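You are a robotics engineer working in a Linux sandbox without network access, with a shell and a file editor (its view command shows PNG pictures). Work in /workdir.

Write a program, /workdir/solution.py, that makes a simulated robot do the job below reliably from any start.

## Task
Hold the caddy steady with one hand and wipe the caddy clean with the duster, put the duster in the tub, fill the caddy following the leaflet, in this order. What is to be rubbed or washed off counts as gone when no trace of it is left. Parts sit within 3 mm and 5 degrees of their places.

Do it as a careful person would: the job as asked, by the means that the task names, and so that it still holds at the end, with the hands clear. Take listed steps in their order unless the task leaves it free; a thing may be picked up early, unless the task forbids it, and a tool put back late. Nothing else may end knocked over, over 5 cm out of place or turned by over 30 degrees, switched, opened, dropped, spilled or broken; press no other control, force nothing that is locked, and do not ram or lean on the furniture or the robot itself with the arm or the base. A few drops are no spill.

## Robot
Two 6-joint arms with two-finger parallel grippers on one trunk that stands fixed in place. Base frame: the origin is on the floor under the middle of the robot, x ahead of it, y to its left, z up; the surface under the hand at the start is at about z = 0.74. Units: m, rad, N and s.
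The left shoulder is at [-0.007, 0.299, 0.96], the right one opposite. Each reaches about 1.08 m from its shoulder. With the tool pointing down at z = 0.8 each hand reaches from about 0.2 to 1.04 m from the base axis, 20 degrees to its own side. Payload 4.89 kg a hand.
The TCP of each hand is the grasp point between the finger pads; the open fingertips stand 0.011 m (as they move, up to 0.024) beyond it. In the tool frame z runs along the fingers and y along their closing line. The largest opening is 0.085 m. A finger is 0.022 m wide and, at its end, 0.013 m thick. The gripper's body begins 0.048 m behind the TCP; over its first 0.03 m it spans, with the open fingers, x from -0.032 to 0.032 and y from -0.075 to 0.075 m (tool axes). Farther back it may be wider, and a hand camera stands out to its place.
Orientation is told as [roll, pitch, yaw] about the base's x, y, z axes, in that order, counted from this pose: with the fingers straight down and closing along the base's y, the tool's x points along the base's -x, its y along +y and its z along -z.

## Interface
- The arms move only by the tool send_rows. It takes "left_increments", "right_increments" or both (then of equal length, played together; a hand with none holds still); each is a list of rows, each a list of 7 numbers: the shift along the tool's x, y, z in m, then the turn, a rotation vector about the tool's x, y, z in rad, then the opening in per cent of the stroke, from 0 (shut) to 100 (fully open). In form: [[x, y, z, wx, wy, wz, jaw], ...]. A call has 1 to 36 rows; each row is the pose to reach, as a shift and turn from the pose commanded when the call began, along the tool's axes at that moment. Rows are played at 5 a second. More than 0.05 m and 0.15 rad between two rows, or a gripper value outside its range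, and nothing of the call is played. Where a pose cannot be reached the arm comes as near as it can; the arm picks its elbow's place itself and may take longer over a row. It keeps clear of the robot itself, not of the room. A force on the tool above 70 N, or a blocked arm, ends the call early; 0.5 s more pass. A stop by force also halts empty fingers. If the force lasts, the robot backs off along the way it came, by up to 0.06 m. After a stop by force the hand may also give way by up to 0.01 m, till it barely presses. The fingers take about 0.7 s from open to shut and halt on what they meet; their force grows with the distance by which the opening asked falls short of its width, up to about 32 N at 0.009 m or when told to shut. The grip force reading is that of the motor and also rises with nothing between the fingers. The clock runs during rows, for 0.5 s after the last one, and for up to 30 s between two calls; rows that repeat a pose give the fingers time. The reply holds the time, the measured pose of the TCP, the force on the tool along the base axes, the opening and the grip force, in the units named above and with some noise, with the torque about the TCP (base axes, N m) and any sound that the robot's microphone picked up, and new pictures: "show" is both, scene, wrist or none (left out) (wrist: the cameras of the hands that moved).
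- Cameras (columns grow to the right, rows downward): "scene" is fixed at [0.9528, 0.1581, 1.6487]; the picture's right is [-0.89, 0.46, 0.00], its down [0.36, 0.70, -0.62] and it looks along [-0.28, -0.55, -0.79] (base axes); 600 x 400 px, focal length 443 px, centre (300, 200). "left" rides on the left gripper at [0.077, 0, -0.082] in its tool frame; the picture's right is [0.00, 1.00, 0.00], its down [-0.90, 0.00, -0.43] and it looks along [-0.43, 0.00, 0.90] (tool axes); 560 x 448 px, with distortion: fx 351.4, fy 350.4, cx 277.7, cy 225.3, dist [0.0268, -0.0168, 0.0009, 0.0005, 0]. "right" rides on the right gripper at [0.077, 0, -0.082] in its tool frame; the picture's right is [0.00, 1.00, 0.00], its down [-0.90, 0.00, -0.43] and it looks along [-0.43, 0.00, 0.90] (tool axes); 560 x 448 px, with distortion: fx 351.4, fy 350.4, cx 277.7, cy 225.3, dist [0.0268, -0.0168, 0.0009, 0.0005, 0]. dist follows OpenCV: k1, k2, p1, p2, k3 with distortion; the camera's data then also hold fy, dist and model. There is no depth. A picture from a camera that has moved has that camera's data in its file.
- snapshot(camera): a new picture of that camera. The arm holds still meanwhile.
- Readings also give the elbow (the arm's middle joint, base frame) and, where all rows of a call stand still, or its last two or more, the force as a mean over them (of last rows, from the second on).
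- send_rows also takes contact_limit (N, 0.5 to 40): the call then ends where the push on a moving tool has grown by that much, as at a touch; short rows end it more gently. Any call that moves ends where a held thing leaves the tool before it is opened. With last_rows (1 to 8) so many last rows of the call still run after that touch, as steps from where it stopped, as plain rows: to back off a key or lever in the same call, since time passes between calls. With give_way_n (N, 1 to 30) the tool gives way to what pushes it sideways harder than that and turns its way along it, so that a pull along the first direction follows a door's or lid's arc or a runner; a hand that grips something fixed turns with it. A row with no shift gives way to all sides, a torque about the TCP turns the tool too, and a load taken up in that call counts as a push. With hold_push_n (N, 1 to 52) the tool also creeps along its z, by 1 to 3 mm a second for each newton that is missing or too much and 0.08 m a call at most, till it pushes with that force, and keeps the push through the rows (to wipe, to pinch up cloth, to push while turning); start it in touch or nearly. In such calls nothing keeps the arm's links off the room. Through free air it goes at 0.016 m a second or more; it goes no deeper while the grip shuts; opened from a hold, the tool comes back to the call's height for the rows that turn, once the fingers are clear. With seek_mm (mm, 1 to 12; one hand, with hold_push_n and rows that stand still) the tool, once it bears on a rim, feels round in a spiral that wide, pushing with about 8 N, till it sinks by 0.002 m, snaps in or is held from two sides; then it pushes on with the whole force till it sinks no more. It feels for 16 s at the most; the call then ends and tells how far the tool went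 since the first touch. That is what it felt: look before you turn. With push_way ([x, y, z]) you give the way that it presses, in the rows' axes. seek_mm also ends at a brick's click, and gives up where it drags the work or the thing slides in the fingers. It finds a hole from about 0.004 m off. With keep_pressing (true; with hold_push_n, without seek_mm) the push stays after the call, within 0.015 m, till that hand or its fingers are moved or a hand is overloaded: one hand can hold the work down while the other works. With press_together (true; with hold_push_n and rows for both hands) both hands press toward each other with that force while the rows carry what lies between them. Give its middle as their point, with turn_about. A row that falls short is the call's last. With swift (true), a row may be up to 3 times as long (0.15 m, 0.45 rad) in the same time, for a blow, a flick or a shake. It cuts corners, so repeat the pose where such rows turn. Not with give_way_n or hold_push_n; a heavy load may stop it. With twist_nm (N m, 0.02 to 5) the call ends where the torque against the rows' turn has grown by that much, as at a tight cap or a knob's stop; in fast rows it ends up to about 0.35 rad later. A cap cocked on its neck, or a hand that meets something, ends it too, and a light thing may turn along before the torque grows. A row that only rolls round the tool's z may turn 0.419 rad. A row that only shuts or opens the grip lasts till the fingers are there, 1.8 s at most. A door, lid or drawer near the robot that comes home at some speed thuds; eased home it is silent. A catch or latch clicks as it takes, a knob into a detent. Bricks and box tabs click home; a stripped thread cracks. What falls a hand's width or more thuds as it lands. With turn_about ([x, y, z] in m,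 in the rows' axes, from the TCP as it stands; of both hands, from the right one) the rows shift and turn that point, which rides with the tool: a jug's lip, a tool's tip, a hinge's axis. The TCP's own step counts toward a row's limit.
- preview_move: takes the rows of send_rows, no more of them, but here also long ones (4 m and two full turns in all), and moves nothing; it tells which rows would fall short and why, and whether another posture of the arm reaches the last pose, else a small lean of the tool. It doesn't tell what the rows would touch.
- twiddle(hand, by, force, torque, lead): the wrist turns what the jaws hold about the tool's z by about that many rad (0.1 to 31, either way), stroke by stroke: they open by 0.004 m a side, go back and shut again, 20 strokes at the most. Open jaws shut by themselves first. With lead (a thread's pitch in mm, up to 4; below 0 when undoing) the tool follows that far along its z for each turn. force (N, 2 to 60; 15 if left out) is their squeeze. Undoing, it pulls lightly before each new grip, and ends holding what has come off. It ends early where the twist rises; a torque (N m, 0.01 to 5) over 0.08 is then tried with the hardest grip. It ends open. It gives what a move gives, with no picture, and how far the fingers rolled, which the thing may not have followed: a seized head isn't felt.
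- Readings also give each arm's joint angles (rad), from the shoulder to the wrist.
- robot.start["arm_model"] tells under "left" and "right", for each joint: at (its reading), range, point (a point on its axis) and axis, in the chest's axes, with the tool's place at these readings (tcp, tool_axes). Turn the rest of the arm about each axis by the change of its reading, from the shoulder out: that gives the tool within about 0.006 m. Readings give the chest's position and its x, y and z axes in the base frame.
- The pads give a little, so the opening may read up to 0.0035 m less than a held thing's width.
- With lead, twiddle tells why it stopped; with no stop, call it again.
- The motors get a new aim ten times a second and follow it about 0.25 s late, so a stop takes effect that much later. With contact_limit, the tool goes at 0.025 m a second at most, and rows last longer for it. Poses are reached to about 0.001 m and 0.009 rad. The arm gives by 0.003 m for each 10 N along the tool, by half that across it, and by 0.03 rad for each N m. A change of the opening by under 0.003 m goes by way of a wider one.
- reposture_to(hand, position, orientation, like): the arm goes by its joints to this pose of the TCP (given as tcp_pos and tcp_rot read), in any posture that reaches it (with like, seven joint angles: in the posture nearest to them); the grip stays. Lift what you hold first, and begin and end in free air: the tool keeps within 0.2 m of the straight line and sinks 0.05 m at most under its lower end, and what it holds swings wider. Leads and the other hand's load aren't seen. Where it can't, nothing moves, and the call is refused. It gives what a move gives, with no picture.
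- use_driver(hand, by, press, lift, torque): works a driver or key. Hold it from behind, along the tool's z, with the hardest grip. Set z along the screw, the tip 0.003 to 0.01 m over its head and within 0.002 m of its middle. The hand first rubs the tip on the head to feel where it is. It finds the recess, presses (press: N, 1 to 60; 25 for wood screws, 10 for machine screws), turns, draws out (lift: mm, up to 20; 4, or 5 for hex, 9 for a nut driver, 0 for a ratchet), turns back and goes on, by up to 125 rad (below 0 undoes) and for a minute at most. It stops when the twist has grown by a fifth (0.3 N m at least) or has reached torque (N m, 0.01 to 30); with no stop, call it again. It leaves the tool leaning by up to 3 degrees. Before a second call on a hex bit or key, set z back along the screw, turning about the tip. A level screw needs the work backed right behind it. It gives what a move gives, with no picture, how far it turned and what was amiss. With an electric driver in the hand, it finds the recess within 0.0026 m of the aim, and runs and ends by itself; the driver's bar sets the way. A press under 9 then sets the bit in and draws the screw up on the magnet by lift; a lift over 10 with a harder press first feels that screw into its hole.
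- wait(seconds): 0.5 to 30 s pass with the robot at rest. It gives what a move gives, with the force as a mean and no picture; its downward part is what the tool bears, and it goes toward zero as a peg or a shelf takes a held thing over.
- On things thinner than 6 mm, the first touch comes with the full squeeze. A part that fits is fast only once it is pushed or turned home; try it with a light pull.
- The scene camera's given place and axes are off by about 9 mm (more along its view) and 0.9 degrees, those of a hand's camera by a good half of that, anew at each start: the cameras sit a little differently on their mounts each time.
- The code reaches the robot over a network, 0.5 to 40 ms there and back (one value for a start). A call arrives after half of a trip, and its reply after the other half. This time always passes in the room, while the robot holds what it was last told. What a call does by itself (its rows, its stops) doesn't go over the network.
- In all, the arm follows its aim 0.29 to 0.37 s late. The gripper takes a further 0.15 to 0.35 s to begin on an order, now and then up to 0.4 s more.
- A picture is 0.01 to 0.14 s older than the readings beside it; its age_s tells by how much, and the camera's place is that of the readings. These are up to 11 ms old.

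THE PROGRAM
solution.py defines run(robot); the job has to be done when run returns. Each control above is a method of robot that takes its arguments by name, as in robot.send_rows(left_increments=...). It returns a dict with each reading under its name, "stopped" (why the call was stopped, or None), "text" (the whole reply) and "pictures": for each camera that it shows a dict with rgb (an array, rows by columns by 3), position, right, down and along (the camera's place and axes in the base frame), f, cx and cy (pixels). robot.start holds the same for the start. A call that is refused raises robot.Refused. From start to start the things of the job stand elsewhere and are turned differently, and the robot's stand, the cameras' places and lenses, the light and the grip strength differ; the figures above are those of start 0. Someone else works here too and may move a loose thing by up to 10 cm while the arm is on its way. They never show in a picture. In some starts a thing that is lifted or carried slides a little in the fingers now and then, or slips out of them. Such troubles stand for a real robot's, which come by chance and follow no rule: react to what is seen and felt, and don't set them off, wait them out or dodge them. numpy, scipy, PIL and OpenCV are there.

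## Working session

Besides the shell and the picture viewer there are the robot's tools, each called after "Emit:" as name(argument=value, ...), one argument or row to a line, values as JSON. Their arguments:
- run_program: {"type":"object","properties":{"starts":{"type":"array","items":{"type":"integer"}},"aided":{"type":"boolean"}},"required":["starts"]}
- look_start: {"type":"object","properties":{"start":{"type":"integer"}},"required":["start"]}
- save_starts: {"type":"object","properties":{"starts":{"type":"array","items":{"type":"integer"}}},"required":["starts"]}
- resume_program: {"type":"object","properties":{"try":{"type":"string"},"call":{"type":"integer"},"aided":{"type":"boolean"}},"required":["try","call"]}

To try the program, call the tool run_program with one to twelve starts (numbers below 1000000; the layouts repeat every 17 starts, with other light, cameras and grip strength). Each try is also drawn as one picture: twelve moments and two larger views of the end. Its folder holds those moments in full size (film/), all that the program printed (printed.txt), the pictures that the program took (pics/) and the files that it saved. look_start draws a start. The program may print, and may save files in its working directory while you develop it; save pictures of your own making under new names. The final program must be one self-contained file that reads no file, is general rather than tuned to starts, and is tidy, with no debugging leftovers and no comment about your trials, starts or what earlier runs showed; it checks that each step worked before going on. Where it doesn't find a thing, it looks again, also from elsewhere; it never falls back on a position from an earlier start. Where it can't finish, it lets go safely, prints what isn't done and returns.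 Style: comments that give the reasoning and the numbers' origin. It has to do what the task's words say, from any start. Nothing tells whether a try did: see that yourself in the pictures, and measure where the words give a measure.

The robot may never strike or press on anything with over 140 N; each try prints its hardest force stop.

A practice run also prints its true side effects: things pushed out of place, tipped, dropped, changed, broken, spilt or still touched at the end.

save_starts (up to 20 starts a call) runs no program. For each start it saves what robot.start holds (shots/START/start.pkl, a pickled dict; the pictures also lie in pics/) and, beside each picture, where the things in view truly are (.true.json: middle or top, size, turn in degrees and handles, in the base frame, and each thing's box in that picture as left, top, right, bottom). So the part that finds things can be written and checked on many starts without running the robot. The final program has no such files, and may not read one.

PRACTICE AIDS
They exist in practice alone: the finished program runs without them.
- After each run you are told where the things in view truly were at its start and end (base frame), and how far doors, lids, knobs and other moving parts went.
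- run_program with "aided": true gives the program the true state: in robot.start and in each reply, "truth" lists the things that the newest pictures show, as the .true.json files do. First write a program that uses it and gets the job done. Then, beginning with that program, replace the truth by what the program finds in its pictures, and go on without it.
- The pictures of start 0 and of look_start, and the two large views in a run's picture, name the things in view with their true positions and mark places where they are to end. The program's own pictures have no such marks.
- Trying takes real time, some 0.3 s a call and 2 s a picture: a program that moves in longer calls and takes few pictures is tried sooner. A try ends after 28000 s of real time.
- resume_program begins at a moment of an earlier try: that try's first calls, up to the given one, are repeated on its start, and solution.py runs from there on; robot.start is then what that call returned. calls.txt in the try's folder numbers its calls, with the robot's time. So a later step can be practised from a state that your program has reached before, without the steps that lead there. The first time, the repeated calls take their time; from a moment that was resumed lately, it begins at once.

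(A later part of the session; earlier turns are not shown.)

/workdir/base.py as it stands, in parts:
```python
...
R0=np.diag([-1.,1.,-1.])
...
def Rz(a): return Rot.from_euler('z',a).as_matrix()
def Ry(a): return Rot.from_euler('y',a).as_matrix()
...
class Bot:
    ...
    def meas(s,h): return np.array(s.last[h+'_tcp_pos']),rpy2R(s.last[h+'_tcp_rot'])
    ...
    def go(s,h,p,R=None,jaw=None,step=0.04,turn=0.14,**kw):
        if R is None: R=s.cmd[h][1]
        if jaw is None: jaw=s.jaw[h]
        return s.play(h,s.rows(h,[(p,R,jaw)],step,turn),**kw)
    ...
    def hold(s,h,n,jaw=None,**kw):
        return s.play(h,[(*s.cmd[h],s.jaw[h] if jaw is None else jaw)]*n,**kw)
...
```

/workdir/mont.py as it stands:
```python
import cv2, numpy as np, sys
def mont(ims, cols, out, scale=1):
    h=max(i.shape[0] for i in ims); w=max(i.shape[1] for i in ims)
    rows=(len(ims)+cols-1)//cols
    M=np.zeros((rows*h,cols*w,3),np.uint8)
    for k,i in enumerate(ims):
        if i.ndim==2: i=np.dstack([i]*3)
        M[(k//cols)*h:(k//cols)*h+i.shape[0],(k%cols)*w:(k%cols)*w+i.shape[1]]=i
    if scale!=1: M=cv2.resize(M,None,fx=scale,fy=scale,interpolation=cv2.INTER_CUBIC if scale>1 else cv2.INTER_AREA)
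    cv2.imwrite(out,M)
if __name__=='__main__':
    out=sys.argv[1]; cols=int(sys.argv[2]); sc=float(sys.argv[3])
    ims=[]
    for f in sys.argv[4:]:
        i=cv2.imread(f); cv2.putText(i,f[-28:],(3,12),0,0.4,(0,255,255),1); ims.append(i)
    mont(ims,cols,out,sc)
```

Emit:
run_program(
  starts=[4,0],
  aided=true,
)

```text
start 4: the program ran to its end; ended at 180 s after 83 calls; force stops 0; side effects: caddy tissues is still touched; picture: runs/009_start4/film.png
truly, at the start (base frame, m): caddy middle [0.758, 0.244, 0.781], turned -84.0 degrees; duster middle [0.724, 0.524, 0.747]; duster tub top [0.959, 0.438, 0.744], turned -90.0 degrees; pocket divider middle [0.953, 0.008, 0.783], turned -90.0 degrees; pocket divider middle [0.953, -0.078, 0.783], turned -90.0 degrees; tissue pack middle [0.777, -0.035, 0.778], turned -90.0 degrees; slotted lid middle [0.686, -0.035, 0.76], turned -90.0 degrees; sugar pot middle [0.877, -0.123, 0.797], turned -90.0 degrees; stirrer pot middle [0.877, 0.053, 0.797], turned -90.0 degrees; toothpick pot middle [0.877, -0.035, 0.797], turned -90.0 degrees
truly, at the end (base frame, m): caddy middle [0.757, 0.243, 0.781], turned -83.0 degrees; duster middle [0.724, 0.524, 0.747]; duster tub top [0.959, 0.438, 0.744], turned -90.0 degrees; pocket divider middle [0.953, 0.008, 0.783], turned -90.0 degrees; pocket divider middle [0.731, 0.202, 0.782], turned 7.0 degrees; tissue pack middle [0.788, 0.246, 0.895], turned -83.0 degrees; slotted lid middle [0.686, -0.035, 0.76], turned -90.0 degrees; stirrer pot middle [0.877, 0.053, 0.797], turned -90.0 degrees; tub middle [0.959, 0.438, 0.767], turned -90.0 degrees; tissue tray middle [0.73, -0.035, 0.746], turned -90.0 degrees; pot tray middle [0.905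, -0.035, 0.75], turned -90.0 degrees; caddy leaflet middle [1.149, 0.306, 0.873], turned -92.0 degrees
2.2 | 0.0 0.0 -0.0) sup 0.79 sh 0.94 col 1.00 w 0.79 sp 1.31
[ 136.0  198s c64] take tissue pack
[ 136.0  198s c64]   plan left grip (0.0 0.0 71.0 | 0.0 0.0 -90.0) flip (0.0 0.0 0.0 | 0.0 0.0 0.0)
[ 136.0  198s c64] calibrate left
[ 140.5  204s c66]   fit v21 recognise tissue pack (779.5 -33.9 745.0 | 0.0 0.0 -0.0) d (2.2 1.0 0.0 | 0.0 0.0 -0.3) sup 0.10 sh 0.94 col 0.16 w 0.05 sp 0.32
[ 140.5  204s c66]   fit v21 recognise tissue pack (778.7 -33.8 747.7 | 0.0 0.0 -0.0) d (1.4 1.0 2.7 | 0.0 0.0 -0.3) sup 0.12 sh 0.94 col 0.13 w 0.07 sp 2.58
[ 140.5  204s c66]   sight v21 tissue pack (749.5 -21.4 745.0 | 0.0 0.0 1.0) 0.67
setback: the tissue pack is not where it was
[ 140.5  204s c66] locate tissue pack
[ 140.5  204s c66] confirm tissue pack 
[ 152.7  216s c70]   fit v22 recognise tissue pack (750.5 -21.9 745.0 | 0.0 0.0 0.5) d (1.0 -0.5 0.0 | 0.0 0.0 -0.5) sup 0.98 sh 1.00 col 1.00 w 0.98 sp 0.18
[ 152.7  216s c70] take tissue pack
[ 152.7  216s c70]   plan left grip (0.0 0.0 71.0 | 0.0 0.0 -90.0) flip (0.0 0.0 0.0 | 0.0 0.0 0.0)
[ 152.7  216s c70] calibrate left
[ 165.9  230s c74]   fit v23 recognise tissue pack (750.2 -21.3 745.0 | 0.0 0.0 1.0) d (-0.3 0.6 0.0 | 0.0 0.0 0.6) sup 0.75 sh 0.93 col 0.91 w 0.75 sp 0.15
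[ 169.3  233s c76]   feel False err [-1.2  0.3  0.8] F [-0.7, 0.5, -0.1]
[ 172.9  236s c79]   settle [-1.2  0.3  0.8] [-0.3  0.8 -0.2] [ 0.4 -0.8 -0.1] [ 0.1  0.4 -0.1]
[ 174.7  239s c80]   grip 0 0.0504 31.3
[ 175.9  240s c81] insert left 
[ 179.6  247s c83]   fit v24 sight tissue pack (788.1 245.7 862.4 | -0.5 -0.2 6.8) d (0.2 -0.8 0.4 | -0.6 0.0 -0.3) sup 0.70 sh 0.64 col 0.73 w 0.70 sp 0.28
[ 179.6  247s c83]   fit v24 recognise caddy (757.0 242.7 740.0 | 0.0 0.0 7.2) d (-0.1 0.0 0.0 | 0.0 0.0 0.2) sup 0.83 sh 0.17 col 1.00 w 0.57 sp 10.00
[ 179.6  247s c83]   sight v24 caddy
setback: the caddy is not where it was
Traceback (most recent call last):
  File "solution.py", line 1087, in run
    try: _run(_Robot(robot))
         ~~~~^^^^^^^^^^^^^^^
  File "solution.py", line 1011, in run
    filling.fill(part)
    ~~~~~~~~~~~~^^^^^^
  File "solution.py", line 994, in fill
    self.insert(*self.take(part))
    ~~~~~~~~~~~^^^^^^^^^^^^^^^^^^
  File "solution.py", line 1063, in g
    r = f(self, *a, **k)
  File "solution.py", line 953, in insert
    self.sight(arm)
    ~~~~~~~~~~^^^^^
  File "solution.py", line 940, in sight
    raise Setback('the caddy is not where it was')
<run_path>.Setback: the caddy is not where it was
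[ 179.6  247s c83] end

start 0: the program ran to its end; ended at 233 s after 128 calls; force stops 0; side effects: caddy lid is still touched; picture: runs/009_start0/film.png
truly, at the start (base frame, m): caddy middle [0.708, -0.338, 0.781], turned -131.0 degrees; duster middle [0.883, -0.141, 0.747]; duster tub top [0.96, -0.336, 0.744], turned -134.0 degrees; pocket divider middle [0.685, -0.674, 0.783], turned -136.0 degrees; pocket divider middle [0.623, -0.733, 0.783], turned -136.0 degrees; tissue pack middle [0.525, -0.574, 0.778], turned -135.0 degrees; slotted lid middle [0.461, -0.51, 0.76], turned -135.0 degrees; sugar pot middle [0.538, -0.709, 0.797], turned -136.0 degrees; stirrer pot middle [0.665, -0.588, 0.797], turned -136.0 degrees; toothpick pot middle [0.601, -0.649, 0.797], turned -136.0 degrees; tissue tray middle [0.492, -0.541, 0.746], turned -135.0 degrees; pot tray middle [0.621, -0.669, 0.75], turned -136.0 degrees
truly, at the end (base frame, m): caddy middle [0.707, -0.34, 0.781], turned -131.0 degrees; duster middle [0.883, -0.141, 0.747]; duster tub top [0.96, -0.336, 0.744], turned -134.0 degrees; pocket divider middle [0.659, -0.348, 0.782], turned -40.0 degrees; pocket divider middle [0.707, -0.292, 0.782], turned -41.0 degrees; tissue pack middle [0.732, -0.361, 0.777], turned -130.0 degrees; slotted lid middle [0.731, -0.36, 0.84], turned -131.0 degrees; sugar pot middle [0.538, -0.709, 0.797], turned -136.0 degrees; stirrer pot middle [0.665, -0.588, 0.797], turned -136.0 degrees; tub middle [0.96, -0.336, 0.767], turned -134.0 degrees; tissue tray middle [0.492, -0.541, 0.746], turned -135.0 degrees; pot tray middle [0.621, -0.669, 0.75], turned -136.0 degrees; caddy leaflet middle [0.983, -0.618, 0.873], turned -135.0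 degrees
 -0.3] F [-0.2, 0.4, -0.6]
[ 204.9  291s c110]   settle [-0.4  0.3 -0. ] [-0.7  0.4 -0.4] [-0.1  0.1  0.3]
[ 206.1  292s c111]   grip 0.057999999999999996 0.0579 0.0
[ 210.9  298s c114]   fit v34 recognise caddy (706.1 -340.6 740.0 | 0.0 0.0 -40.2) d (-0.0 -0.4 0.0 | 0.0 0.0 -0.1) sup 0.97 sh 0.77 col 1.00 w 0.97 sp 0.06
[ 210.9  298s c114]   fit v34 misplacement tissue pack (731.8 -362.0 743.3 | 0.1 -0.2 -40.0) d (1.7 0.2 -0.2 | 0.1 -0.2 0.2) sup 0.89 sh 0.99 col 0.89 w 0.89 sp 0.60
   check tissue pack [ 1.7  0.2 -0.2] [ 0.1 -0.2  0.2] 0.89 0.99
[ 210.9  298s c114] take lid
[ 210.9  298s c114]   plan right grip (0.0 0.0 26.4 | 0.0 0.0 90.0) flip (0.0 0.0 0.0 | 0.0 0.0 0.0)
[ 210.9  298s c114] calibrate right
[ 215.5  303s c116]   fit v35 recognise lid (460.0 -510.4 752.5 | 0.0 0.0 -44.6) d (0.3 0.0 -0.0 | 0.0 0.0 0.1) sup 0.81 sh 0.90 col 1.00 w 0.81 sp 0.18
[ 219.0  306s c118]   feel False err [0.5 0.3 0. ] F [-0.4, -0.3, -0.8]
[ 221.5  308s c120]   settle [0.5 0.4 0. ] [0.5 0.4 0. ] [ 0.1 -0.2 -0.3]
[ 223.4  310s c121]   grip 0 0.0599 31.2
[ 224.7  312s c122] insert right 
[ 228.8  318s c124]   fit v36 sight lid (730.7 -361.6 861.8 | 0.4 0.1 -40.2) d (-0.0 -0.5 -0.5 | 0.0 0.0 0.0) sup 0.93 sh 0.57 col 0.98 w 0.93 sp 0.15
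[ 228.8  318s c124]   fit v36 recognise caddy (706.0 -340.6 740.0 | 0.0 0.0 -40.1) d (-0.1 -0.1 0.0 | 0.0 0.0 0.1) sup 0.96 sh 0.17 col 1.00 w 0.64 sp 0.34
[ 231.8  321s c126]   feel False err [-0.1  0.3 -0.3] F [-0.2, 0.4, -0.8]
[ 233.1  324s c128]   fit v37 sight lid (730.3 -360.9 832.2 | -0.1 -0.1 -40.2) d (0.1 -0.1 0.2 | 0.0 -0.0 0.1) sup 0.99 sh 0.57 col 0.99 w 0.99 sp 0.15
[ 233.1  324s c128]   fit v37 recognise caddy (705.9 -340.5 740.0 | 0.0 0.0 -40.6) d (-0.1 -0.0 0.0 | 0.0 0.0 -0.5) sup 0.76 sh 0.07 col 1.00 w 0.20 sp 10.00
[ 233.1  325s c128]   sight v37 caddy
setback: the caddy is not where it was
Traceback (most recent call last):
  File "solution.py", line 1087, in run
    try: _run(_Robot(robot))
         ~~~~^^^^^^^^^^^^^^^
  File "solution.py", line 1011, in run
    filling.fill(part)
    ~~~~~~~~~~~~^^^^^^
  File "solution.py", line 994, in fill
    self.insert(*self.take(part))
    ~~~~~~~~~~~^^^^^^^^^^^^^^^^^^
  File "solution.py", line 1063, in g
    r = f(self, *a, **k)
  File "solution.py", line 958, in insert
    self.sight(arm)
    ~~~~~~~~~~^^^^^
  File "solution.py", line 940, in sight
    raise Setback('the caddy is not where it was')
<run_path>.Setback: the caddy is not where it was
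[ 233.1  325s c128] end
```

```bash
cd /workdir && cut -c1-200 runs/009_start4/printed.txt | sed -n '9,95p'; ls -la --time-style=full-iso runs/009_*/printed.txt runs/009_*/solution.py
```

```text
[   0.0    9s c1] locate caddy
[   0.0    9s c1] confirm caddy 
[  12.6   22s c4]   fit v2 recognise caddy (739.9 260.7 736.7 | -0.2 0.6 6.3) d (-0.0 -1.5 -3.3 | -0.2 0.6 -0.5) sup 0.13 sh 1.00 col 1.00 w 0.13 sp 0.69
[  12.6   23s c4]   sight v2 caddy (754.6 251.6 744.9 | -0.3 0.5 6.2) 0.72 (754.5 251.6 745.0 | -0.3 0.5 6.2) 0.72 (755.2 251.2 744.3 | -0.2 0.2 6.2) 0.64
[  12.6   23s c4] calibrate left
[  16.5   29s c6]   sight v3 caddy (753.5 252.8 742.8 | 0.0 0.1 6.2) 0.84 (753.5 252.8 742.8 | 0.0 0.1 6.2) 0.84 (760.1 248.6 737.6 | 1.1 -1.3 7.2) 0.67
[  22.4   37s c8]   sight v4 caddy (750.5 241.4 744.6 | 0.0 0.2 6.4) 0.78 (750.5 241.4 744.6 | 0.0 0.2 6.4) 0.78 (750.5 241.4 744.6 | 0.0 0.2 6.4) 0.78
[  30.8   48s c11]   sight v5 caddy (766.0 248.5 743.9 | -0.2 -0.3 6.4) 0.84 (766.0 248.6 743.9 | -0.2 -0.3 6.3) 0.84 (763.1 241.0 736.8 | 0.7 0.4 6.1) 0.58
[  36.6   56s c13]   sight v6 caddy (756.0 251.6 745.5 | 0.1 0.2 6.3) 0.92 (756.0 251.6 745.5 | 0.1 0.2 6.3) 0.92 (756.0 251.6 745.5 | 0.1 0.2 6.3) 0.92
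[  36.6   56s c13]   fit v6 calibrate caddy (758.0 244.5 740.0 | 0.0 0.0 6.7) d (2.7 -7.4 0.0 | 0.0 0.0 0.5) sup 0.77 sh 0.91 col 0.98 w 0.77 sp 0.05 (-5.9 2.8 6.0 | -0.0 -0.1 -0.5)
[  36.6   56s c13] survey_parts
[  36.6   56s c13] calibrate left
[  40.6   61s c15]   sight v7 green pot (878.2 -123.3 745.0 | 0.0 0.0 -7.4) 0.71
[  40.6   61s c15]   fit v7 recognise orange pot (857.9 81.8 745.0 | 0.0 0.0 11.9) d (1.1 1.5 0.0 | 0.0 0.0 -0.0) sup 0.12 sh 1.00 col 0.43 w 0.10 sp 0.51
[  40.6   61s c15]   fit v7 recognise orange pot (863.7 79.7 744.0 | 0.0 0.0 11.9) d (6.3 -1.7 -1.0 | 0.0 0.0 0.0) sup 0.12 sh 1.00 col 0.44 w 0.10 sp 4.43
[  40.6   61s c15]   sight v7 orange pot (877.1 53.6 745.0 | 0.0 0.0 11.9) 0.83
[  40.6   62s c15]   sight v7 purple pot (877.6 -34.8 745.0 | 0.0 0.0 -0.6) 0.86
[  40.6   62s c15]   fit v7 recognise lid (661.7 -10.5 752.5 | 0.0 0.0 0.3) d (-6.7 -0.2 -0.0 | 0.0 0.0 0.0) sup 0.00 sh 0.91 col 0.36 w 0.00 sp 2.12
[  40.6   62s c15]   fit v7 recognise lid (662.3 -6.4 754.5 | 0.0 0.0 0.3) d (-6.1 4.0 2.0 | 0.0 0.0 0.1) sup 0.08 sh 0.90 col 0.37 w 0.06 sp 2.92
[  40.6   62s c15]   sight v7 lid (686.3 -35.4 752.5 | 0.0 0.0 0.2) 1.00
[  40.6   62s c15]   fit v7 recognise tissue pack (763.4 -8.1 745.0 | 0.0 0.0 0.4) d (4.3 -0.9 0.0 | 0.0 0.0 -0.0) sup 0.31 sh 1.00 col 0.18 w 0.18 sp 0.25
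[  40.6   62s c15]   fit v7 recognise tissue pack (762.6 -9.4 762.3 | 0.0 0.0 0.4) d (3.5 -2.3 17.3 | 0.0 0.0 0.0) sup 0.41 sh 0.99 col 0.45 w 0.35 sp 1.77
[  40.6   63s c15]   sight v7 tissue pack (777.3 -34.9 745.0 | 0.0 0.0 0.3) 0.96
[  40.6   63s c15]   sight v7 divider (957.0 7.9 740.4 | 0.0 0.0 0.4) 0.86
[  40.6   64s c15]   sight v7 divider
[  40.6   64s c15] locate divider 
[  45.9   71s c17]   sight v8 divider (953.4 -77.3 745.0 | 0.0 0.0 2.5) 1.00 (931.3 -87.3 745.0 | 0.0 0.0 54.4) 0.53
[  45.9   71s c17] confirm divider 
[  56.3   83s c20]   fit v9 recognise divider (953.9 -82.1 738.0 | -0.2 -0.3 -0.5) d (0.3 -4.8 -7.0 | -0.2 -0.3 -3.0) sup 0.87 sh 1.00 col 1.00 w 0.87 sp 1.31
[  56.3   83s c20] take divider
[  56.3   83s c20]   plan right grip (-5.1 0.0 78.9 | 0.0 -15.0 0.0) flip (0.0 0.0 0.0 | 0.0 0.0 0.0)
[  56.3   83s c20] calibrate right
[  59.8   90s c22]   sight v10 caddy (758.5 239.7 736.2 | -0.2 -0.1 6.2) 0.90 (758.5 239.7 736.2 | -0.2 -0.1 6.2) 0.90 (758.4 239.7 736.3 | -0.2 -0.1 6.2) 0.90 (703.9 184.9 747.4 | 0.0 0.3 96.2) 0.52
[  65.0   98s c24]   sight v11 caddy (763.6 243.5 738.0 | 0.1 -0.1 6.2) 0.92 (763.6 243.5 738.1 | 0.1 -0.1 6.2) 0.92 (763.6 243.6 738.0 | 0.1 -0.1 6.2) 0.92
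[  73.4  109s c27]   sight v12 caddy (753.7 244.6 736.8 | -0.3 0.3 6.3) 0.93 (753.7 244.6 736.8 | -0.3 0.2 6.2) 0.93 (753.6 244.6 736.8 | -0.3 0.3 6.3) 0.93
[  78.7  117s c29]   sight v13 caddy (758.0 239.5 736.9 | -0.2 -0.1 6.2) 0.95 (758.0 239.6 736.9 | -0.2 -0.1 6.3) 0.95 (757.9 239.5 736.9 | -0.2 -0.1 6.2) 0.95 (703.0 185.7 750.4 | -0.1 0.2 96.2) 0.54
[  78.7  117s c29]   fit v13 calibrate caddy (758.3 244.1 740.0 | 0.0 0.0 5.9) d (0.2 -0.4 -0.0 | 0.0 0.0 -0.8) sup 0.90 sh 1.00 col 1.00 w 0.90 sp 0.04 (2.7 4.9 -0.8 | 0.1 0.1 0.4)
[  83.8  124s c31]   fit v14 recognise divider (953.8 -77.7 745.0 | 0.0 0.0 -0.8) d (-0.2 4.4 0.0 | 0.0 0.0 -0.2) sup 0.00 sh 1.00 col 0.98 w 0.00 sp 0.16
[  83.8  124s c31]   fit v14 recognise divider (954.9 -77.7 743.5 | 0.0 0.0 -0.4) d (0.9 4.4 -1.5 | 0.0 0.0 0.1) sup 0.78 sh 1.00 col 1.00 w 0.78 sp 0.36
[  87.2  128s c33]   feel False err [-0.4 -1.2  0.2] F [0.1, -0.3, -0.4]
[  88.5  129s c34]   settle [-0.5 -1.3  0.1] [-0.6 -0.1 -0.2]
[  90.3  131s c35]   grip 0 0.0563 32.2
[  91.5  134s c36] insert right 
[  96.3  143s c38]   fit v15 sight divider (733.5 203.4 863.2 | 0.0 0.6 95.8) d (-0.5 -0.5 0.1 | 0.0 0.6 -0.2) sup 1.00 sh 0.79 col 0.95 w 1.00 sp 0.34
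[  96.3  143s c38]   fit v15 recognise caddy (758.2 244.1 740.0 | 0.0 0.0 6.0) d (-0.1 0.0 0.0 | 0.0 0.0 0.0) sup 0.62 sh 0.34 col 1.00 w 0.62 sp 10.00
[  99.2  147s c40]   feel False err [-1.1  0.8  0.4] F [-0.4, -0.7, 0.0]
[ 100.4  151s c42]   fit v16 sight divider (732.6 203.9 832.7 | -0.1 1.3 96.0) d (-1.0 0.1 1.6 | 0.1 1.6 -0.2) sup 0.93 sh 0.78 col 0.34 w 0.69 sp 0.39
[ 100.4  151s c42]   fit v16 recognise caddy (758.3 244.2 740.0 | 0.0 0.0 6.0) d (0.0 0.1 0.0 | 0.0 0.0 -0.0) sup 0.70 sh 0.38 col 1.00 w 0.70 sp 0.09
[ 108.0  161s c48]   settle [-0.3 -0.7  0.4] [ 0.7  0.7 -0.9] [-1.1 -0.8  0.8] [ 0.8  0.4 -0.3] [ 0.3 -0.5 -0. ] [-0.7 -0.2  0. ]
[ 110.0  164s c49]   feel False err [-0.1  0.1 -0.4] F [0.0, 0.0, -0.7]
[ 113.0  167s c50]   feel False err [ 0.5 -0.9  0.7] F [-0.5, 0.3, -0.6]
[ 115.5  171s c52]   settle [ 0.5 -0.9  0. ] [0.7 0.3 0. ] [-0.4  0.1 -0. ]
[ 116.7  173s c53]   grip 0.064 0.0647 0.0
[ 129.2  187s c58]   fit v17 recognise caddy (757.1 242.7 740.0 | 0.0 0.0 7.0) d (-1.3 -1.4 0.0 | 0.0 0.0 1.1) sup 0.85 sh 0.78 col 1.00 w 0.85 sp 0.07
[ 129.2  187s c58]   fit v17 misplacement divider (730.8 198.7 742.5 | -0.0 2.6 97.1) d (-3.5 0.9 -1.0 | -0.0 2.6 0.1) sup 1.00 sh 0.68 col 1.00 w 1.00 sp 2.84
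   check divider [-0.9 -3.5 -1. ] [-0.   2.6  0.1] 1.0 0.68
[ 129.2  187s c58] take divider
setback: no hand can take the divider where it stands
[ 129.2  187s c58] locate divider
[ 129.2  187s c58] confirm divider 
[ 132.2  192s c60]   fit v18 recognise divider (952.9 8.4 745.0 | 0.0 0.0 1.4) d (-4.2 0.6 0.0 | 0.0 0.0 1.1) sup 0.00 sh 0.94 col 0.98 w 0.00 sp 0.22
[ 132.2  192s c60]   fit v18 recognise divider (954.8 7.6 742.0 | 0.0 0.0 0.2) d (-2.2 -0.2 -3.0 | 0.0 0.0 -0.1) sup 0.80 sh 0.96 col 1.00 w 0.80 sp 1.24
[ 132.2  192s c60] take divider
setback: no hand can take the divider where it stands
[ 132.2  192s c60] locate divider
[ 132.2  192s c60] confirm divider 
[ 134.1  195s c62]   fit v19 recognise divider (952.5 8.5 745.0 | 0.0 0.0 1.5) d (-2.3 0.9 0.0 | 0.0 0.0 1.3) sup 0.56 sh 0.94 col 0.97 w 0.56 sp 0.22
[ 134.1  195s c62]   fit v19 recognise divider (954.3 7.8 742.1 | 0.0 0.0 0.5) d (-0.5 0.2 -2.9 | 0.0 0.0 0.3) sup 0.70 sh 0.94 col 1.00 w 0.70 sp 1.32
[ 134.1  195s c62] take divider
setback: no hand can take the divider where it stands
[ 134.1  195s c62] locate divider
[ 134.1  195s c62] confirm divider 
[ 136.0  198s c64]   fit v20 recognise divider (952.6 8.6 745.0 | 0.0 0.0 1.3) d (-1.7 0.8 0.0 | 0.0 0.0 0.8) sup 0.54 sh 0.94 col 0.98 w 0.54 sp 0.22
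[ 136.0  198s c64]   fit v20 recognise divider (954.1 8.0 742.8 | 0.0 0.0 0.5) d (-0.2 0.3 -2.2 | 0.0 0.0 -0.0) sup 0.79 sh 0.94 col 1.00 w 0.79 sp 1.31
[ 136.0  198s c64] take tissue pack
[ 136.0  198s c64]   plan left grip (0.0 0.0 71.0 | 0.0 0.0 -90.0) flip (0.0 0.0 0.0 | 0.0 0.0 0.0)
[ 136.0  198s c64] calibrate left
[ 140.5  204s c66]   fit v21 recognise tissue pack (779.5 -33.9 745.0 | 0.0 0.0 -0.0) d (2.2 1.0 0.0 | 0.0 0.0 -0.3) sup 0.10 sh 0.94 col 0.16 w 0.05 sp 0.32
[ 140.5  204s c66]   fit v21 recognise tissue pack (778.7 -33.8 747.7 | 0.0 0.0 -0.0) d (1.4 1.0 2.7 | 0.0 0.0 -0.3) sup 0.12 sh 0.94 col 0.13 w 0.07 sp 2.58
[ 140.5  204s c66]   sight v21 tissue pack (749.5 -21.4 745.0 | 0.0 0.0 1.0) 0.67
setback: the tissue pack is not where it was
[ 140.5  204s c66] locate tissue pack
[ 140.5  204s c66] confirm tissue pack 
[ 152.7  216s c70]   fit v22 recognise tissue pack (750.5 -21.9 745.0 | 0.0 0.0 0.5) d (1.0 -0.5 0.0 | 0.0 0.0 -0.5) sup 0.98 sh 1.00 col 1.00 w 0.98 sp 0.18
[ 152.7  216s c70] take tissue pack
[ 152.7  216s c70]   plan left grip (0.0 0.0 71.0 | 0.0 0.0 -90.0) flip (0.0 0.0 0.0 | 0.0 0.0 0.0)
[ 152.7  216s c70] calibrate left
-rw-r--r-- 1 agent agent 15343 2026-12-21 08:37:02.001908949 +0000 runs/009_start0/printed.txt
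-rw-r--r-- 1 agent agent 53161 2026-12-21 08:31:35.297288830 +0000 runs/009_start0/solution.py
-rw-r--r-- 1 agent agent 10493 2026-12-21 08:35:45.813905025 +0000 runs/009_start4/printed.txt
-rw-r--r-- 1 agent agent 53161 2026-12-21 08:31:36.398883244 +0000 runs/009_start4/solution.py
```

```bash
cd /workdir && cut -c1-200 runs/009_start0/printed.txt | sed -n '1,130p'
```

```text
[   0.0    0s c0] survey
[   0.0    3s c1]   sight v1 caddy (711.1 -329.7 734.7 | 0.1 0.1 -40.4) 1.00 (666.6 -287.6 737.8 | 0.6 -0.4 -40.5) 0.61
[   0.0    5s c1]   sight v1 tub (962.2 -305.5 761.5 | -1.1 -0.5 -43.6) 0.70 (980.7 -287.4 738.2 | -0.0 -0.1 -43.5) 0.47
[   0.0    6s c1]   sight v1 tissue pack (533.1 -560.7 743.8 | 0.2 0.1 -44.3) 0.96 (555.8 -536.5 746.8 | 0.1 0.1 -44.3) 0.60
[   0.0    8s c1]   sight v1 lid (466.0 -501.5 747.7 | 1.0 -0.1 -44.9) 0.86 (472.4 -493.2 755.0 | -0.0 -0.1 -44.9) 0.81
[   0.0    8s c1]   sight v1 purple pot
[   0.0    8s c1]   sight v1 orange pot (469.1 -489.3 742.5 | -0.1 -0.3 -47.0) 0.31
[   0.0    9s c1]   sight v1 green pot
[   0.0    9s c1] locate caddy
[   0.0    9s c1] confirm caddy 
[  15.4   24s c4]   fit v2 recognise caddy (713.3 -334.6 733.0 | -2.2 0.1 -40.3) d (4.9 -2.3 -7.0 | -2.2 0.1 0.1) sup 0.45 sh 0.99 col 1.00 w 0.45 sp 0.63
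[  15.4   25s c4]   sight v2 caddy (708.5 -341.4 747.4 | -0.3 -0.1 -40.6) 0.88 (708.5 -341.4 747.4 | -0.4 -0.1 -40.6) 0.88
[  15.4   25s c4] calibrate right
[  19.0   31s c6]   sight v3 caddy (705.3 -341.7 746.8 | -0.5 -0.2 -40.8) 0.89 (709.6 -340.2 744.4 | -1.2 -1.0 -41.3) 0.68 (719.5 -338.8 736.1 | 1.4 1.1 -38.8) 0.51
[  24.7   39s c8]   sight v4 caddy (711.0 -339.7 747.3 | 0.1 -0.5 -40.7) 0.89 (711.0 -339.7 747.3 | 0.1 -0.6 -40.7) 0.89 (705.3 -336.6 739.8 | 0.5 1.4 -41.0) 0.59
[  33.1   50s c11]   sight v5 caddy (705.4 -337.6 747.5 | -0.3 0.9 -40.7) 0.90 (704.6 -342.0 744.2 | 1.3 -0.0 -40.2) 0.59 (704.2 -344.6 742.2 | 2.1 -0.5 -39.8) 0.55
[  38.6   58s c13]   sight v6 caddy (709.6 -341.2 747.3 | -0.5 -0.0 -40.6) 0.91 (709.6 -341.2 747.3 | -0.5 0.0 -40.6) 0.91 (727.0 -320.6 746.8 | -0.6 0.1 -40.6) 0.54
[  38.6   58s c13]   fit v6 calibrate caddy (707.8 -338.8 740.0 | 0.0 0.0 -40.5) d (-2.2 1.5 0.0 | 0.0 0.0 0.1) sup 0.86 sh 0.94 col 1.00 w 0.86 sp 0.04 (-0.5 -4.4 7.2 | -0.4 0.6 0.0)
[  38.6   58s c13] survey_parts
[  38.6   58s c13] calibrate right
[  43.2   64s c15]   sight v7 green pot (540.0 -714.8 739.1 | 0.0 0.0 -52.8) 0.80
[  43.2   64s c15]   fit v7 recognise orange pot (473.2 -489.9 745.0 | 0.0 0.0 -48.1) d (3.3 2.6 0.0 | 0.0 0.0 -1.1) sup 0.11 sh 0.83 col 0.59 w 0.11 sp 0.35
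[  43.2   64s c15]   fit v7 recognise orange pot (473.9 -489.7 741.5 | 0.0 0.0 -47.1) d (3.6 3.2 -3.5 | 0.0 0.0 -0.1) sup 0.12 sh 0.82 col 0.62 w 0.12 sp 2.09
[  43.2   65s c15]   sight v7 orange pot (665.6 -588.1 745.0 | 0.0 0.0 -50.6) 0.81
[  43.2   65s c15]   sight v7 purple pot
[  43.2   65s c15] locate purple pot 
[  46.5   70s c17]   sight v8 purple pot (602.3 -649.0 745.0 | 0.0 0.0 -47.1) 0.63
[  46.5   70s c17] confirm purple pot 
[  49.4   74s c19]   fit v9 recognise purple pot (600.9 -649.4 745.0 | 0.0 0.0 -48.4) d (-0.7 -1.3 0.0 | 0.0 0.0 -1.3) sup 0.84 sh 1.00 col 1.00 w 0.84 sp 0.18
[  49.4   74s c19]   fit v7 recognise lid (464.3 -505.6 752.5 | 0.0 0.0 -44.7) d (1.7 -4.1 0.0 | 0.0 0.0 0.2) sup 0.55 sh 0.75 col 0.84 w 0.55 sp 0.24
[  49.4   75s c19]   fit v7 recognise lid (464.2 -505.7 752.7 | 0.0 0.0 -44.7) d (1.7 -4.2 0.2 | 0.0 0.0 0.1) sup 0.53 sh 0.76 col 0.84 w 0.53 sp 0.99
[  49.4   75s c19]   sight v7 lid (459.8 -510.2 752.5 | 0.0 0.0 -44.7) 0.87
[  49.4   75s c19]   fit v7 recognise tissue pack (529.0 -569.6 745.0 | 0.0 0.0 -44.7) d (3.2 -9.3 0.0 | 0.0 0.0 -0.4) sup 0.31 sh 1.00 col 0.84 w 0.31 sp 0.45
[  49.4   75s c19]   fit v7 recognise tissue pack (526.2 -569.7 749.4 | 0.0 0.0 -44.8) d (1.4 -11.3 4.4 | 0.0 0.0 -0.4) sup 0.37 sh 1.00 col 0.81 w 0.37 sp 0.94
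[  49.4   76s c19]   sight v7 tissue pack (524.3 -574.4 745.0 | 0.0 0.0 -44.8) 0.85
[  49.4   76s c19]   sight v7 divider (396.9 -536.9 745.0 | 0.0 0.0 -44.5) 0.62
[  49.4   77s c19]   sight v7 divider
[  49.4   77s c19] locate divider 
[  54.6   84s c21]   sight v10 divider (685.8 -673.5 745.0 | 0.0 0.0 -47.7) 0.88 (680.3 -643.4 745.0 | 0.0 0.0 -116.1) 0.31
[  54.6   84s c21] confirm divider 
[  58.2   89s c23]   fit v11 recognise divider (685.0 -674.9 745.0 | 0.0 0.0 -46.5) d (0.5 -1.5 0.0 | 0.0 0.0 1.1) sup 0.64 sh 1.00 col 0.96 w 0.64 sp 0.17
[  58.2   89s c23]   fit v11 recognise divider (685.4 -675.3 741.9 | 0.0 0.0 -45.6) d (1.1 -1.5 -3.1 | 0.0 0.0 2.1) sup 0.84 sh 1.00 col 1.00 w 0.84 sp 1.64
[  58.2   89s c23] take divider
[  58.2   89s c23]   plan right grip (0.0 0.0 79.6 | 0.0 0.0 0.0) flip (0.0 0.0 0.0 | 0.0 0.0 0.0)
[  58.2   89s c23] calibrate right
[  61.4   94s c25]   fit v12 recognise divider (685.0 -675.3 741.9 | 0.0 0.0 -46.2) d (-0.3 -0.3 0.0 | 0.0 0.0 -0.6) sup 0.93 sh 1.00 col 1.00 w 0.93 sp 0.10
[  64.9   98s c27]   feel False err [ 0.3  1.  -0.2] F [0.4, 1.6, 1.0]
[  66.2   99s c28]   settle [ 0.2  1.  -0.2] [-0.2 -0.5 -0.1]
[  68.1  102s c29]   grip 0 0.0563 31.7
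[  69.4  104s c30] insert right 
[  76.1  116s c33]   fit v13 sight divider (660.4 -347.9 864.0 | 0.0 0.3 49.7) d (-0.4 0.1 1.5 | 0.0 0.1 -0.0) sup 1.00 sh 0.79 col 0.83 w 1.00 sp 0.29
[  76.1  116s c33]   fit v13 recognise caddy (707.9 -338.5 740.0 | 0.0 0.0 -40.6) d (-0.1 0.3 0.0 | 0.0 0.0 -0.1) sup 0.82 sh 0.65 col 1.00 w 0.82 sp 0.09
[  79.1  120s c35]   feel False err [ 0.1  0.4 -1.2] F [-0.2, -0.4, -0.4]
[  80.4  124s c37]   fit v14 sight divider (660.2 -346.6 832.6 | -0.1 -0.0 49.2) d (-0.4 0.0 -0.2 | 0.0 0.1 0.1) sup 1.00 sh 0.79 col 0.86 w 1.00 sp 0.29
[  80.4  124s c37]   fit v14 recognise caddy (707.8 -338.7 740.0 | 0.0 0.0 -40.6) d (0.1 -0.2 0.0 | 0.0 0.0 -0.0) sup 0.83 sh 0.69 col 1.00 w 0.83 sp 0.06
[  88.2  136s c43]   settle [ 0.7 -0.3 -0.3] [-0.8  0.4 -0.1] [-0.2  0.2 -0.2] [ 0.7 -0.3 -0.3] [-1.1 -0.8  0.6] [ 1.1  0.6 -0.5]
[  90.1  138s c44]   feel False err [0.2 0.3 0.3] F [-1.1, -0.4, -0.5]
[  93.4  144s c45]   feel False err [-0.4 -0.2  0.4] F [0.2, -0.4, -1.1]
[  93.4  144s c45]   settle [-0.4 -0.2 -0. ]
[  94.5  145s c46]   grip 0.064 0.0643 0.0
[  99.0  152s c49]   fit v15 recognise caddy (706.7 -339.6 740.0 | 0.0 0.0 -40.5) d (-0.2 -1.4 0.0 | 0.0 0.0 0.1) sup 0.88 sh 0.76 col 1.00 w 0.88 sp 0.06
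[  99.0  152s c49]   fit v15 misplacement divider (659.5 -347.6 743.2 | 0.0 -0.2 49.5) d (0.2 0.0 -0.3 | 0.0 -0.2 0.0) sup 1.00 sh 0.39 col 1.00 w 1.00 sp 4.00
   check divider [-0.   0.2 -0.3] [ 0.  -0.2  0. ] 1.0 0.39
[  99.0  152s c49] take divider
[  99.0  152s c49]   plan right grip (0.0 0.0 79.6 | 0.0 0.0 0.0) flip (0.0 0.0 0.0 | 0.0 0.0 0.0)
[  99.0  152s c49] calibrate right
[ 103.4  157s c51]   fit v16 recognise divider (397.9 -538.7 745.0 | 0.0 0.0 -45.9) d (2.0 -0.5 0.0 | 0.0 0.0 -1.4) sup 0.00 sh 0.62 col 1.00 w 0.00 sp 0.60
[ 103.4  157s c51]   fit v16 recognise divider (395.0 -537.2 749.7 | 0.0 0.0 -47.5) d (-1.1 -1.5 4.7 | 0.0 0.0 -2.9) sup 0.00 sh 0.70 col 1.00 w 0.00 sp 1.13
[ 103.4  158s c51]   sight v16 divider
setback: the divider is not where it was
[ 103.4  158s c51] locate divider
[ 103.4  158s c51] confirm divider 
[ 106.8  163s c53]   fit v17 recognise divider (395.5 -537.2 745.0 | 0.0 0.0 -44.2) d (-0.8 -1.1 0.0 | 0.0 0.0 0.3) sup 0.00 sh 0.60 col 1.00 w 0.00 sp 0.77
[ 106.8  163s c53]   fit v17 recognise divider (396.7 -536.9 742.4 | 0.0 0.0 -44.2) d (-0.1 -0.1 -2.6 | 0.0 0.0 0.3) sup 0.24 sh 0.62 col 1.00 w 0.24 sp 3.74
[ 106.8  163s c53]   sight v17 divider
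[ 109.2  168s c55]   sight v18 divider (391.9 -554.2 745.0 | 0.0 0.0 -109.5) 0.52 (504.8 -445.6 745.0 | 0.0 0.0 -133.3) 0.36
[ 109.2  168s c55] confirm divider 
[ 111.6  171s c57]   fit v19 recognise divider (393.4 -555.3 745.0 | 0.0 0.0 -108.3) d (0.6 1.7 0.0 | 0.0 0.0 1.3) sup 0.00 sh 0.76 col 0.98 w 0.00 sp 0.70
[ 111.6  171s c57]   fit v19 recognise divider (391.3 -554.6 746.9 | 0.0 0.0 -105.1) d (0.6 -0.4 1.9 | 0.0 0.0 4.4) sup 0.16 sh 0.77 col 0.95 w 0.16 sp 4.55
[ 111.6  171s c57]   sight v19 divider
[ 111.6  171s c57] confirm divider 
[ 114.7  176s c59]   fit v20 recognise divider (504.1 -443.0 745.0 | 0.0 0.0 -141.3) d (-1.5 -2.4 0.0 | 0.0 0.0 -8.0) sup 0.00 sh 0.76 col 0.85 w 0.00 sp 1.12
[ 114.7  176s c59]   fit v20 recognise divider (503.5 -443.7 749.5 | 0.0 0.0 -142.0) d (-0.6 -2.3 4.5 | 0.0 0.0 -8.7) sup 0.18 sh 0.78 col 0.85 w 0.18 sp 2.93
[ 114.7  176s c59]   sight v20 divider
[ 119.3  182s c61]   sight v21 divider (391.3 -584.7 752.7 | 0.0 0.0 -109.1) 0.36
[ 119.3  182s c61] confirm divider 
[ 123.7  188s c63]   fit v22 recognise divider (388.0 -585.3 745.0 | 0.0 0.0 -110.2) d (1.7 -2.9 0.0 | 0.0 0.0 -1.1) sup 0.00 sh 0.71 col 0.71 w 0.00 sp 3.40
[ 123.7  188s c63]   fit v22 recognise divider (389.0 -585.6 745.0 | 0.0 0.0 -109.4) d (1.6 -1.8 -0.0 | 0.0 0.0 -0.3) sup 0.00 sh 0.71 col 0.69 w 0.00 sp 4.99
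[ 123.7  189s c63]   sight v22 divider
[ 128.3  195s c65]   sight v23 divider (435.0 -548.2 745.0 | 0.0 0.0 -44.4) 0.54
[ 128.3  195s c65] confirm divider 
[ 132.7  199s c67]   fit v24 recognise divider (445.6 -543.0 745.0 | 0.0 0.0 -44.5) d (4.0 11.1 0.0 | 0.0 0.0 -0.1) sup 0.49 sh 0.60 col 1.00 w 0.49 sp 0.35
[ 132.7  200s c67]   fit v24 recognise divider (437.8 -550.2 746.7 | 0.0 0.0 -44.8) d (3.4 0.5 1.7 | 0.0 0.0 -0.4) sup 0.24 sh 0.62 col 1.00 w 0.24 sp 4.36
[ 132.7  200s c67]   sight v24 divider
[ 136.1  204s c69]   sight v25 divider (633.2 -713.0 747.3 | 0.1 0.1 -44.4) 0.84 (895.9 -615.0 746.3 | 0.0 -0.0 -7.9) 0.35
[ 136.1  204s c69] confirm divider 
[ 140.2  209s c71]   fit v26 recognise divider (637.7 -718.6 745.0 | 0.0 0.0 -38.6) d (7.1 -0.8 0.0 | 0.0 0.0 5.8) sup 0.15 sh 1.00 col 0.50 w 0.13 sp 0.65
[ 140.2  209s c71]   fit v26 recognise divider (637.8 -718.0 743.7 | 0.0 0.0 -40.0) d (6.8 -0.3 -1.3 | 0.0 0.0 4.4) sup 0.17 sh 1.00 col 0.60 w 0.17 sp 4.75
[ 140.2  210s c71]   sight v26 divider (623.2 -735.0 741.1 | 0.0 0.0 -45.8) 0.85
[ 140.2  210s c71] take divider
[ 140.2  210s c71]   plan right grip (0.0 0.0 79.6 | 0.0 0.0 0.0) flip (0.0 0.0 0.0 | 0.0 0.0 0.0)
[ 140.2  210s c71] calibrate right
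[ 143.8  214s c73]   fit v27 recognise divider (623.4 -735.3 741.1 | 0.0 0.0 -46.3) d (0.4 -0.0 0.0 | 0.0 0.0 -0.5) sup 0.83 sh 1.00 col 1.00 w 0.83 sp 0.13
[ 147.2  218s c75]   feel False err [ 0.2 -0.  -0.5] F [0.0, 0.0, -1.5]
[ 147.2  218s c75]   settle [ 0.2  0.  -0.5]
[ 149.2  221s c76]   grip 0 0.0561 31.1
[ 150.4  223s c77] insert right 
[ 155.5  230s c79]   fit v28 sight divider (707.3 -293.2 864.8 | 0.1 0.2 49.5) d (-1.6 -0.3 2.2 | -0.0 0.2 0.3) sup 1.00 sh 0.78 col 0.93 w 1.00 sp 0.29
[ 155.5  231s c79]   fit v28 recognise caddy (707.1 -339.9 740.0 | 0.0 0.0 -40.5) d (0.5 -0.0 0.0 | 0.0 0.0 0.1) sup 0.79 sh 0.42 col 1.00 w 0.79 sp 10.00
[ 158.5  234s c81]   feel False err [1.  0.7 0.4] F [-0.3, 0.1, -0.3]
[ 159.8  237s c83]   fit v29 sight divider (707.2 -292.4 832.5 | 0.1 0.2 49.5) d (-0.1 0.1 0.3 | 0.0 0.0 -0.0) sup 1.00 sh 0.78 col 0.91 w 1.00 sp 0.30
[ 159.8  237s c83]   fit v29 recognise caddy (706.8 -339.8 740.0 | 0.0 0.0 -40.5) d (-0.3 -0.1 0.0 | 0.0 0.0 -0.0) sup 0.77 sh 0.38 col 1.00 w 0.77 sp 10.00
[ 161.2  239s c84]   settle [ 0.2 -0.1  0.4]
[ 163.3  242s c85]   feel False err [0.1 0.4 0.5] F [1.4, 0.2, 1.6]
[ 166.4  246s c86]   feel False err [-0.3  0.1 -0.2] F [-0.7, 0.7, -0.2]
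[ 166.4  246s c86]   settle [-0.3  0.1  0. ]
[ 168.1  248s c87]   grip 0.064 0.0644 0.0
[ 172.7  254s c90]   fit v30 recognise caddy (706.6 -340.4 740.0 | 0.0 0.0 -40.3) d (0.2 -0.6 0.0 | 0.0 0.0 0.2) sup 0.77 sh 0.80 col 1.00 w 0.77 sp 0.08
[ 172.7  254s c90]   fit v30 misplacement divider (707.0 -292.5 743.0 | 0.0 -0.3 49.6) d (-0.2 0.0 -0.5 | 0.0 -0.3 -0.1) sup 0.97 sh 0.40 col 1.00 w 0.97 sp 4.00
   check divider [-0.  -0.2 -0.5] [ 0.  -0.3 -0.1] 0.97 0.4
[ 172.7  254s c90] take tissue pack
[ 172.7  254s c90]   plan right grip (0.0 0.0 71.0 | 0.0 0.0 90.0) flip (0.0 0.0 0.0 | 0.0 0.0 0.0)
[ 172.7  254s c90] calibrate right
[ 177.2  259s c92]   fit v31 recognise tissue pack (524.2 -574.7 745.0 | 0.0 0.0 -44.7) d (0.1 -0.4 0.0 | 0.0 0.0 0.1) sup 0.93 sh 0.94 col 0.92 w 0.93 sp 0.15
[ 180.7  262s c94]   feel False err [ 1.1 -0.5 -0.7] F [0.2, -0.8, 0.5]
[ 182.0  263s c95]   settle [ 1.  -0.5 -0.7] [-0.2  0.3  1. ]
[ 184.1  265s c96]   grip 0 0.051 31.3
[ 185.4  266s c97] insert right 
[ 189.3  272s c99]   fit v32 sight tissue pack (732.3 -359.6 863.5 | 1.3 -0.2 -40.0) d (-0.2 1.4 0.6 | 1.3 -0.0 0.2) sup 0.69 sh 0.60 col 0.62 w 0.69 sp 0.34
[ 189.3  272s c99]   fit v32 recognise caddy (706.4 -340.2 740.0 | 0.0 0.0 -40.1) d (-0.3 -0.0 0.0 | 0.0 0.0 0.1) sup 1.00 sh 0.19 col 1.00 w 0.76 sp 10.00
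```

```bash
cd /workdir && cat > e4.py <<'E'
def run(robot):
    b=Bot(robot); rng=np.random.default_rng(0)
    for h,p,R in (('right',[0.73,0.2,0.93],Rz(1.67)@Ry(-0.26)@R0),('left',[0.75,0.42,0.95],R0)):
        p=np.array(p)
        b.go(h,p,R)
        def e(): return (1000*(b.meas(h)[0]-b.cmd[h][0])).round(1)
        def show(tag,k=0):
            out=[e()]
            for i in range(k): b.last=robot.wait(seconds=0.5); out.append(e())
            print(h,tag,*out)
        show('arrive',8)
        for i in range(3): b.hold(h,1); show('still row')
        for d in ([0.5,0,0],[0.5,0,0],[0.5,0,0],[-0.5,0,0],[-0.5,0,0],[-0.5,0,0],[0,1,0],[0,1,0],[0,-1,0],[0,-1,0],[0,0,-3],[0,0,-3],[0,0,-3],[0,0,-10],[0,0,-10],[0,0,20]):
            b.go(h,b.cmd[h][0]+np.array(d)/1000,step=0.002); show(d,3)
        for i in range(6):
            b.go(h,b.cmd[h][0]+[0,0,-0.004],step=0.002,contact_limit=3); show('feel')
        for i in range(6):
            b.go(h,b.cmd[h][0]+[0,0,-0.002],step=0.0005,contact_limit=3); show('creep')
        b.go(h,[0.4,-0.5,1.05],R0) if h=='right' else 0
E
cat base.py e4.py > solution.py; python3 lv.py 9 '[14,15,16,17,21,24]' 3 1.15 2>&1 | tail -1; ls -d runs/009*
```

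```text
runs/009_start0
runs/009_start4
```

Emit:
run_program(
  starts=[4],
  aided=true,
)

```text
start 4: the program ran to its end; ended at 198 s after 177 calls; force stops 0; side effects: none; picture: runs/010_start4/film.png
truly, at the start (base frame, m): caddy middle [0.758, 0.244, 0.781], turned -84.0 degrees; duster middle [0.724, 0.524, 0.747]; duster tub top [0.959, 0.438, 0.744], turned -90.0 degrees; pocket divider middle [0.953, 0.008, 0.783], turned -90.0 degrees; pocket divider middle [0.953, -0.078, 0.783], turned -90.0 degrees; tissue pack middle [0.777, -0.035, 0.778], turned -90.0 degrees; slotted lid middle [0.686, -0.035, 0.76], turned -90.0 degrees; sugar pot middle [0.877, -0.123, 0.797], turned -90.0 degrees; stirrer pot middle [0.877, 0.053, 0.797], turned -90.0 degrees; toothpick pot middle [0.877, -0.035, 0.797], turned -90.0 degrees
truly, at the end (base frame, m): caddy middle [0.758, 0.244, 0.781], turned -84.0 degrees; duster middle [0.724, 0.524, 0.747]; duster tub top [0.959, 0.438, 0.744], turned -90.0 degrees; pocket divider middle [0.953, 0.008, 0.783], turned -90.0 degrees; tissue pack middle [0.777, -0.035, 0.778], turned -90.0 degrees; slotted lid middle [0.686, -0.035, 0.76], turned -90.0 degrees; sugar pot middle [0.877, -0.123, 0.797], turned -90.0 degrees; stirrer pot middle [0.877, 0.053, 0.797], turned -90.0 degrees; tub middle [0.959, 0.438, 0.767], turned -90.0 degrees; caddy leaflet middle [1.149, 0.306, 0.873], turned -92.0 degrees; tea towel middle [0.754, 0.812, 0.758]
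3] [-0.1  0.9 -0.2] [ 0.   0.9 -0.1] [ 0.   0.9 -0.1] [ 0.   0.9 -0.1]
right [0, 0, -10] [ 0.1  1.  -0.3] [ 0.1  1.  -0.1] [ 0.1  1.  -0.1] [ 0.1  1.  -0.1]
right [0, 0, -10] [ 0.1  0.5 -0.3] [ 0.1  0.5 -0.2] [ 0.1  0.5 -0.3] [ 0.1  0.5 -0.3]
right [0, 0, 20] [0.4 0.  0.1] [0.6 0.  0.1] [0.6 0.  0.2] [0.6 0.  0.2]
right feel [-0.5  0.   0.2]
right feel [-0.2  0.  -0.1]
right feel [-0.3 -0.1 -0.6]
right feel [-0.3 -0.3 -0.7]
right feel [-0.3  0.1 -0.9]
right feel [-0.5  0.2 -1.2]
right creep [ 0.5  0.2 -0.1]
right creep [0.5 1.1 0.1]
right creep [-0.7 -0.1 -0.3]
right creep [ 0.3  0.2 -0.7]
right creep [0.7 0.2 0.6]
right creep [0.5 0.2 0.5]
left arrive [ 0.7 -0.8  1.1] [ 0.5 -0.3  1.1] [ 0.5 -0.3  1.1] [ 0.5 -0.3  1.1] [ 0.5 -0.3  1.1] [ 0.5 -0.3  1.1] [ 0.5 -0.3  1.1] [ 0.5 -0.3  1.1] [ 0.5 -0.3  1.1]
left still row [ 0.5 -0.3  1.1]
left still row [ 0.5 -0.3  1.1]
left still row [ 0.5 -0.3  1.1]
left [0.5, 0, 0] [1.1 0.2 0.4] [1.1 0.1 0.4] [1.1 0.1 0.4] [1.1 0.1 0.4]
left [0.5, 0, 0] [0.6 0.1 0.4] [0.6 0.1 0.4] [0.6 0.1 0.4] [0.6 0.1 0.4]
left [0.5, 0, 0] [ 1.  -0.6  0.2] [ 1.  -0.6  0.2] [ 1.  -0.6  0.2] [ 1.  -0.5  0.2]
left [-0.5, 0, 0] [1.4 0.  0.2] [1.4 0.  0.2] [1.4 0.  0.2] [1.4 0.  0.2]
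left [-0.5, 0, 0] [0.7 0.  1.3] [ 0.7 -0.1  1.3] [ 0.7 -0.1  1.3] [ 0.7 -0.1  1.3]
left [-0.5, 0, 0] [0.8 0.  0.2] [ 0.7 -0.1  0.2] [0.7 0.  0.2] [ 0.7 -0.1  0.2]
left [0, 1, 0] [ 0.2 -0.3  0.2] [ 0.2 -0.4  0.2] [ 0.2 -0.4  0.2] [ 0.2 -0.4  0.2]
left [0, 1, 0] [0.8 0.  0.3] [0.9 0.  0.2] [0.9 0.  0.2] [0.9 0.  0.2]
left [0, -1, 0] [0.9 1.  0.2] [0.9 1.  0.2] [0.9 1.  0.2] [0.9 1.  0.2]
left [0, -1, 0] [ 0.5 -0.1  0.2] [0.5 0.  0.1] [0.5 0.  0.1] [0.6 0.  0.1]
left [0, 0, -3] [ 0.7 -0.1  0.5] [ 0.7 -0.1  0.6] [ 0.7 -0.1  0.5] [ 0.7 -0.1  0.5]
left [0, 0, -3] [-0.5  0.   1.2] [-0.4 -0.1  0.3] [-0.4 -0.1  0.4] [-0.4 -0.1  0.4]
left [0, 0, -3] [-0.5 -0.3  0.1] [-0.4 -0.2  0.2] [-0.4 -0.2  0.2] [-0.4 -0.2  0.2]
left [0, 0, -10] [0.3 0.1 0.8] [0.2 0.1 0.7] [0.2 0.1 0.7] [0.2 0.1 0.7]
left [0, 0, -10] [ 0.4 -0.3 -0.1] [ 0.3 -0.3  0. ] [ 0.3 -0.3 -0.1] [ 0.3 -0.3 -0.1]
left [0, 0, 20] [ 0.1 -1.1  0.5] [ 0.1 -1.1  0.2] [ 0.1 -1.1  0.3] [ 0.1 -1.1  0.3]
left feel [-0.1  0.  -0.1]
left feel [-0.1  0.  -0.7]
left feel [-0.1 -0.1 -1. ]
left feel [ 0.7  0.  -0.2]
left feel [ 1.2 -0.8  0.7]
left feel [-0.2 -0.1  0.7]
left creep [-0.1 -0.2 -0.5]
left creep [ 0.4  1.  -0.4]
left creep [ 0.7 -0.3  0.3]
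left creep [ 0.4 -0.1 -0.8]
left creep [0.5 0.  0.3]
left creep [ 0.3  0.1 -0.9]
```

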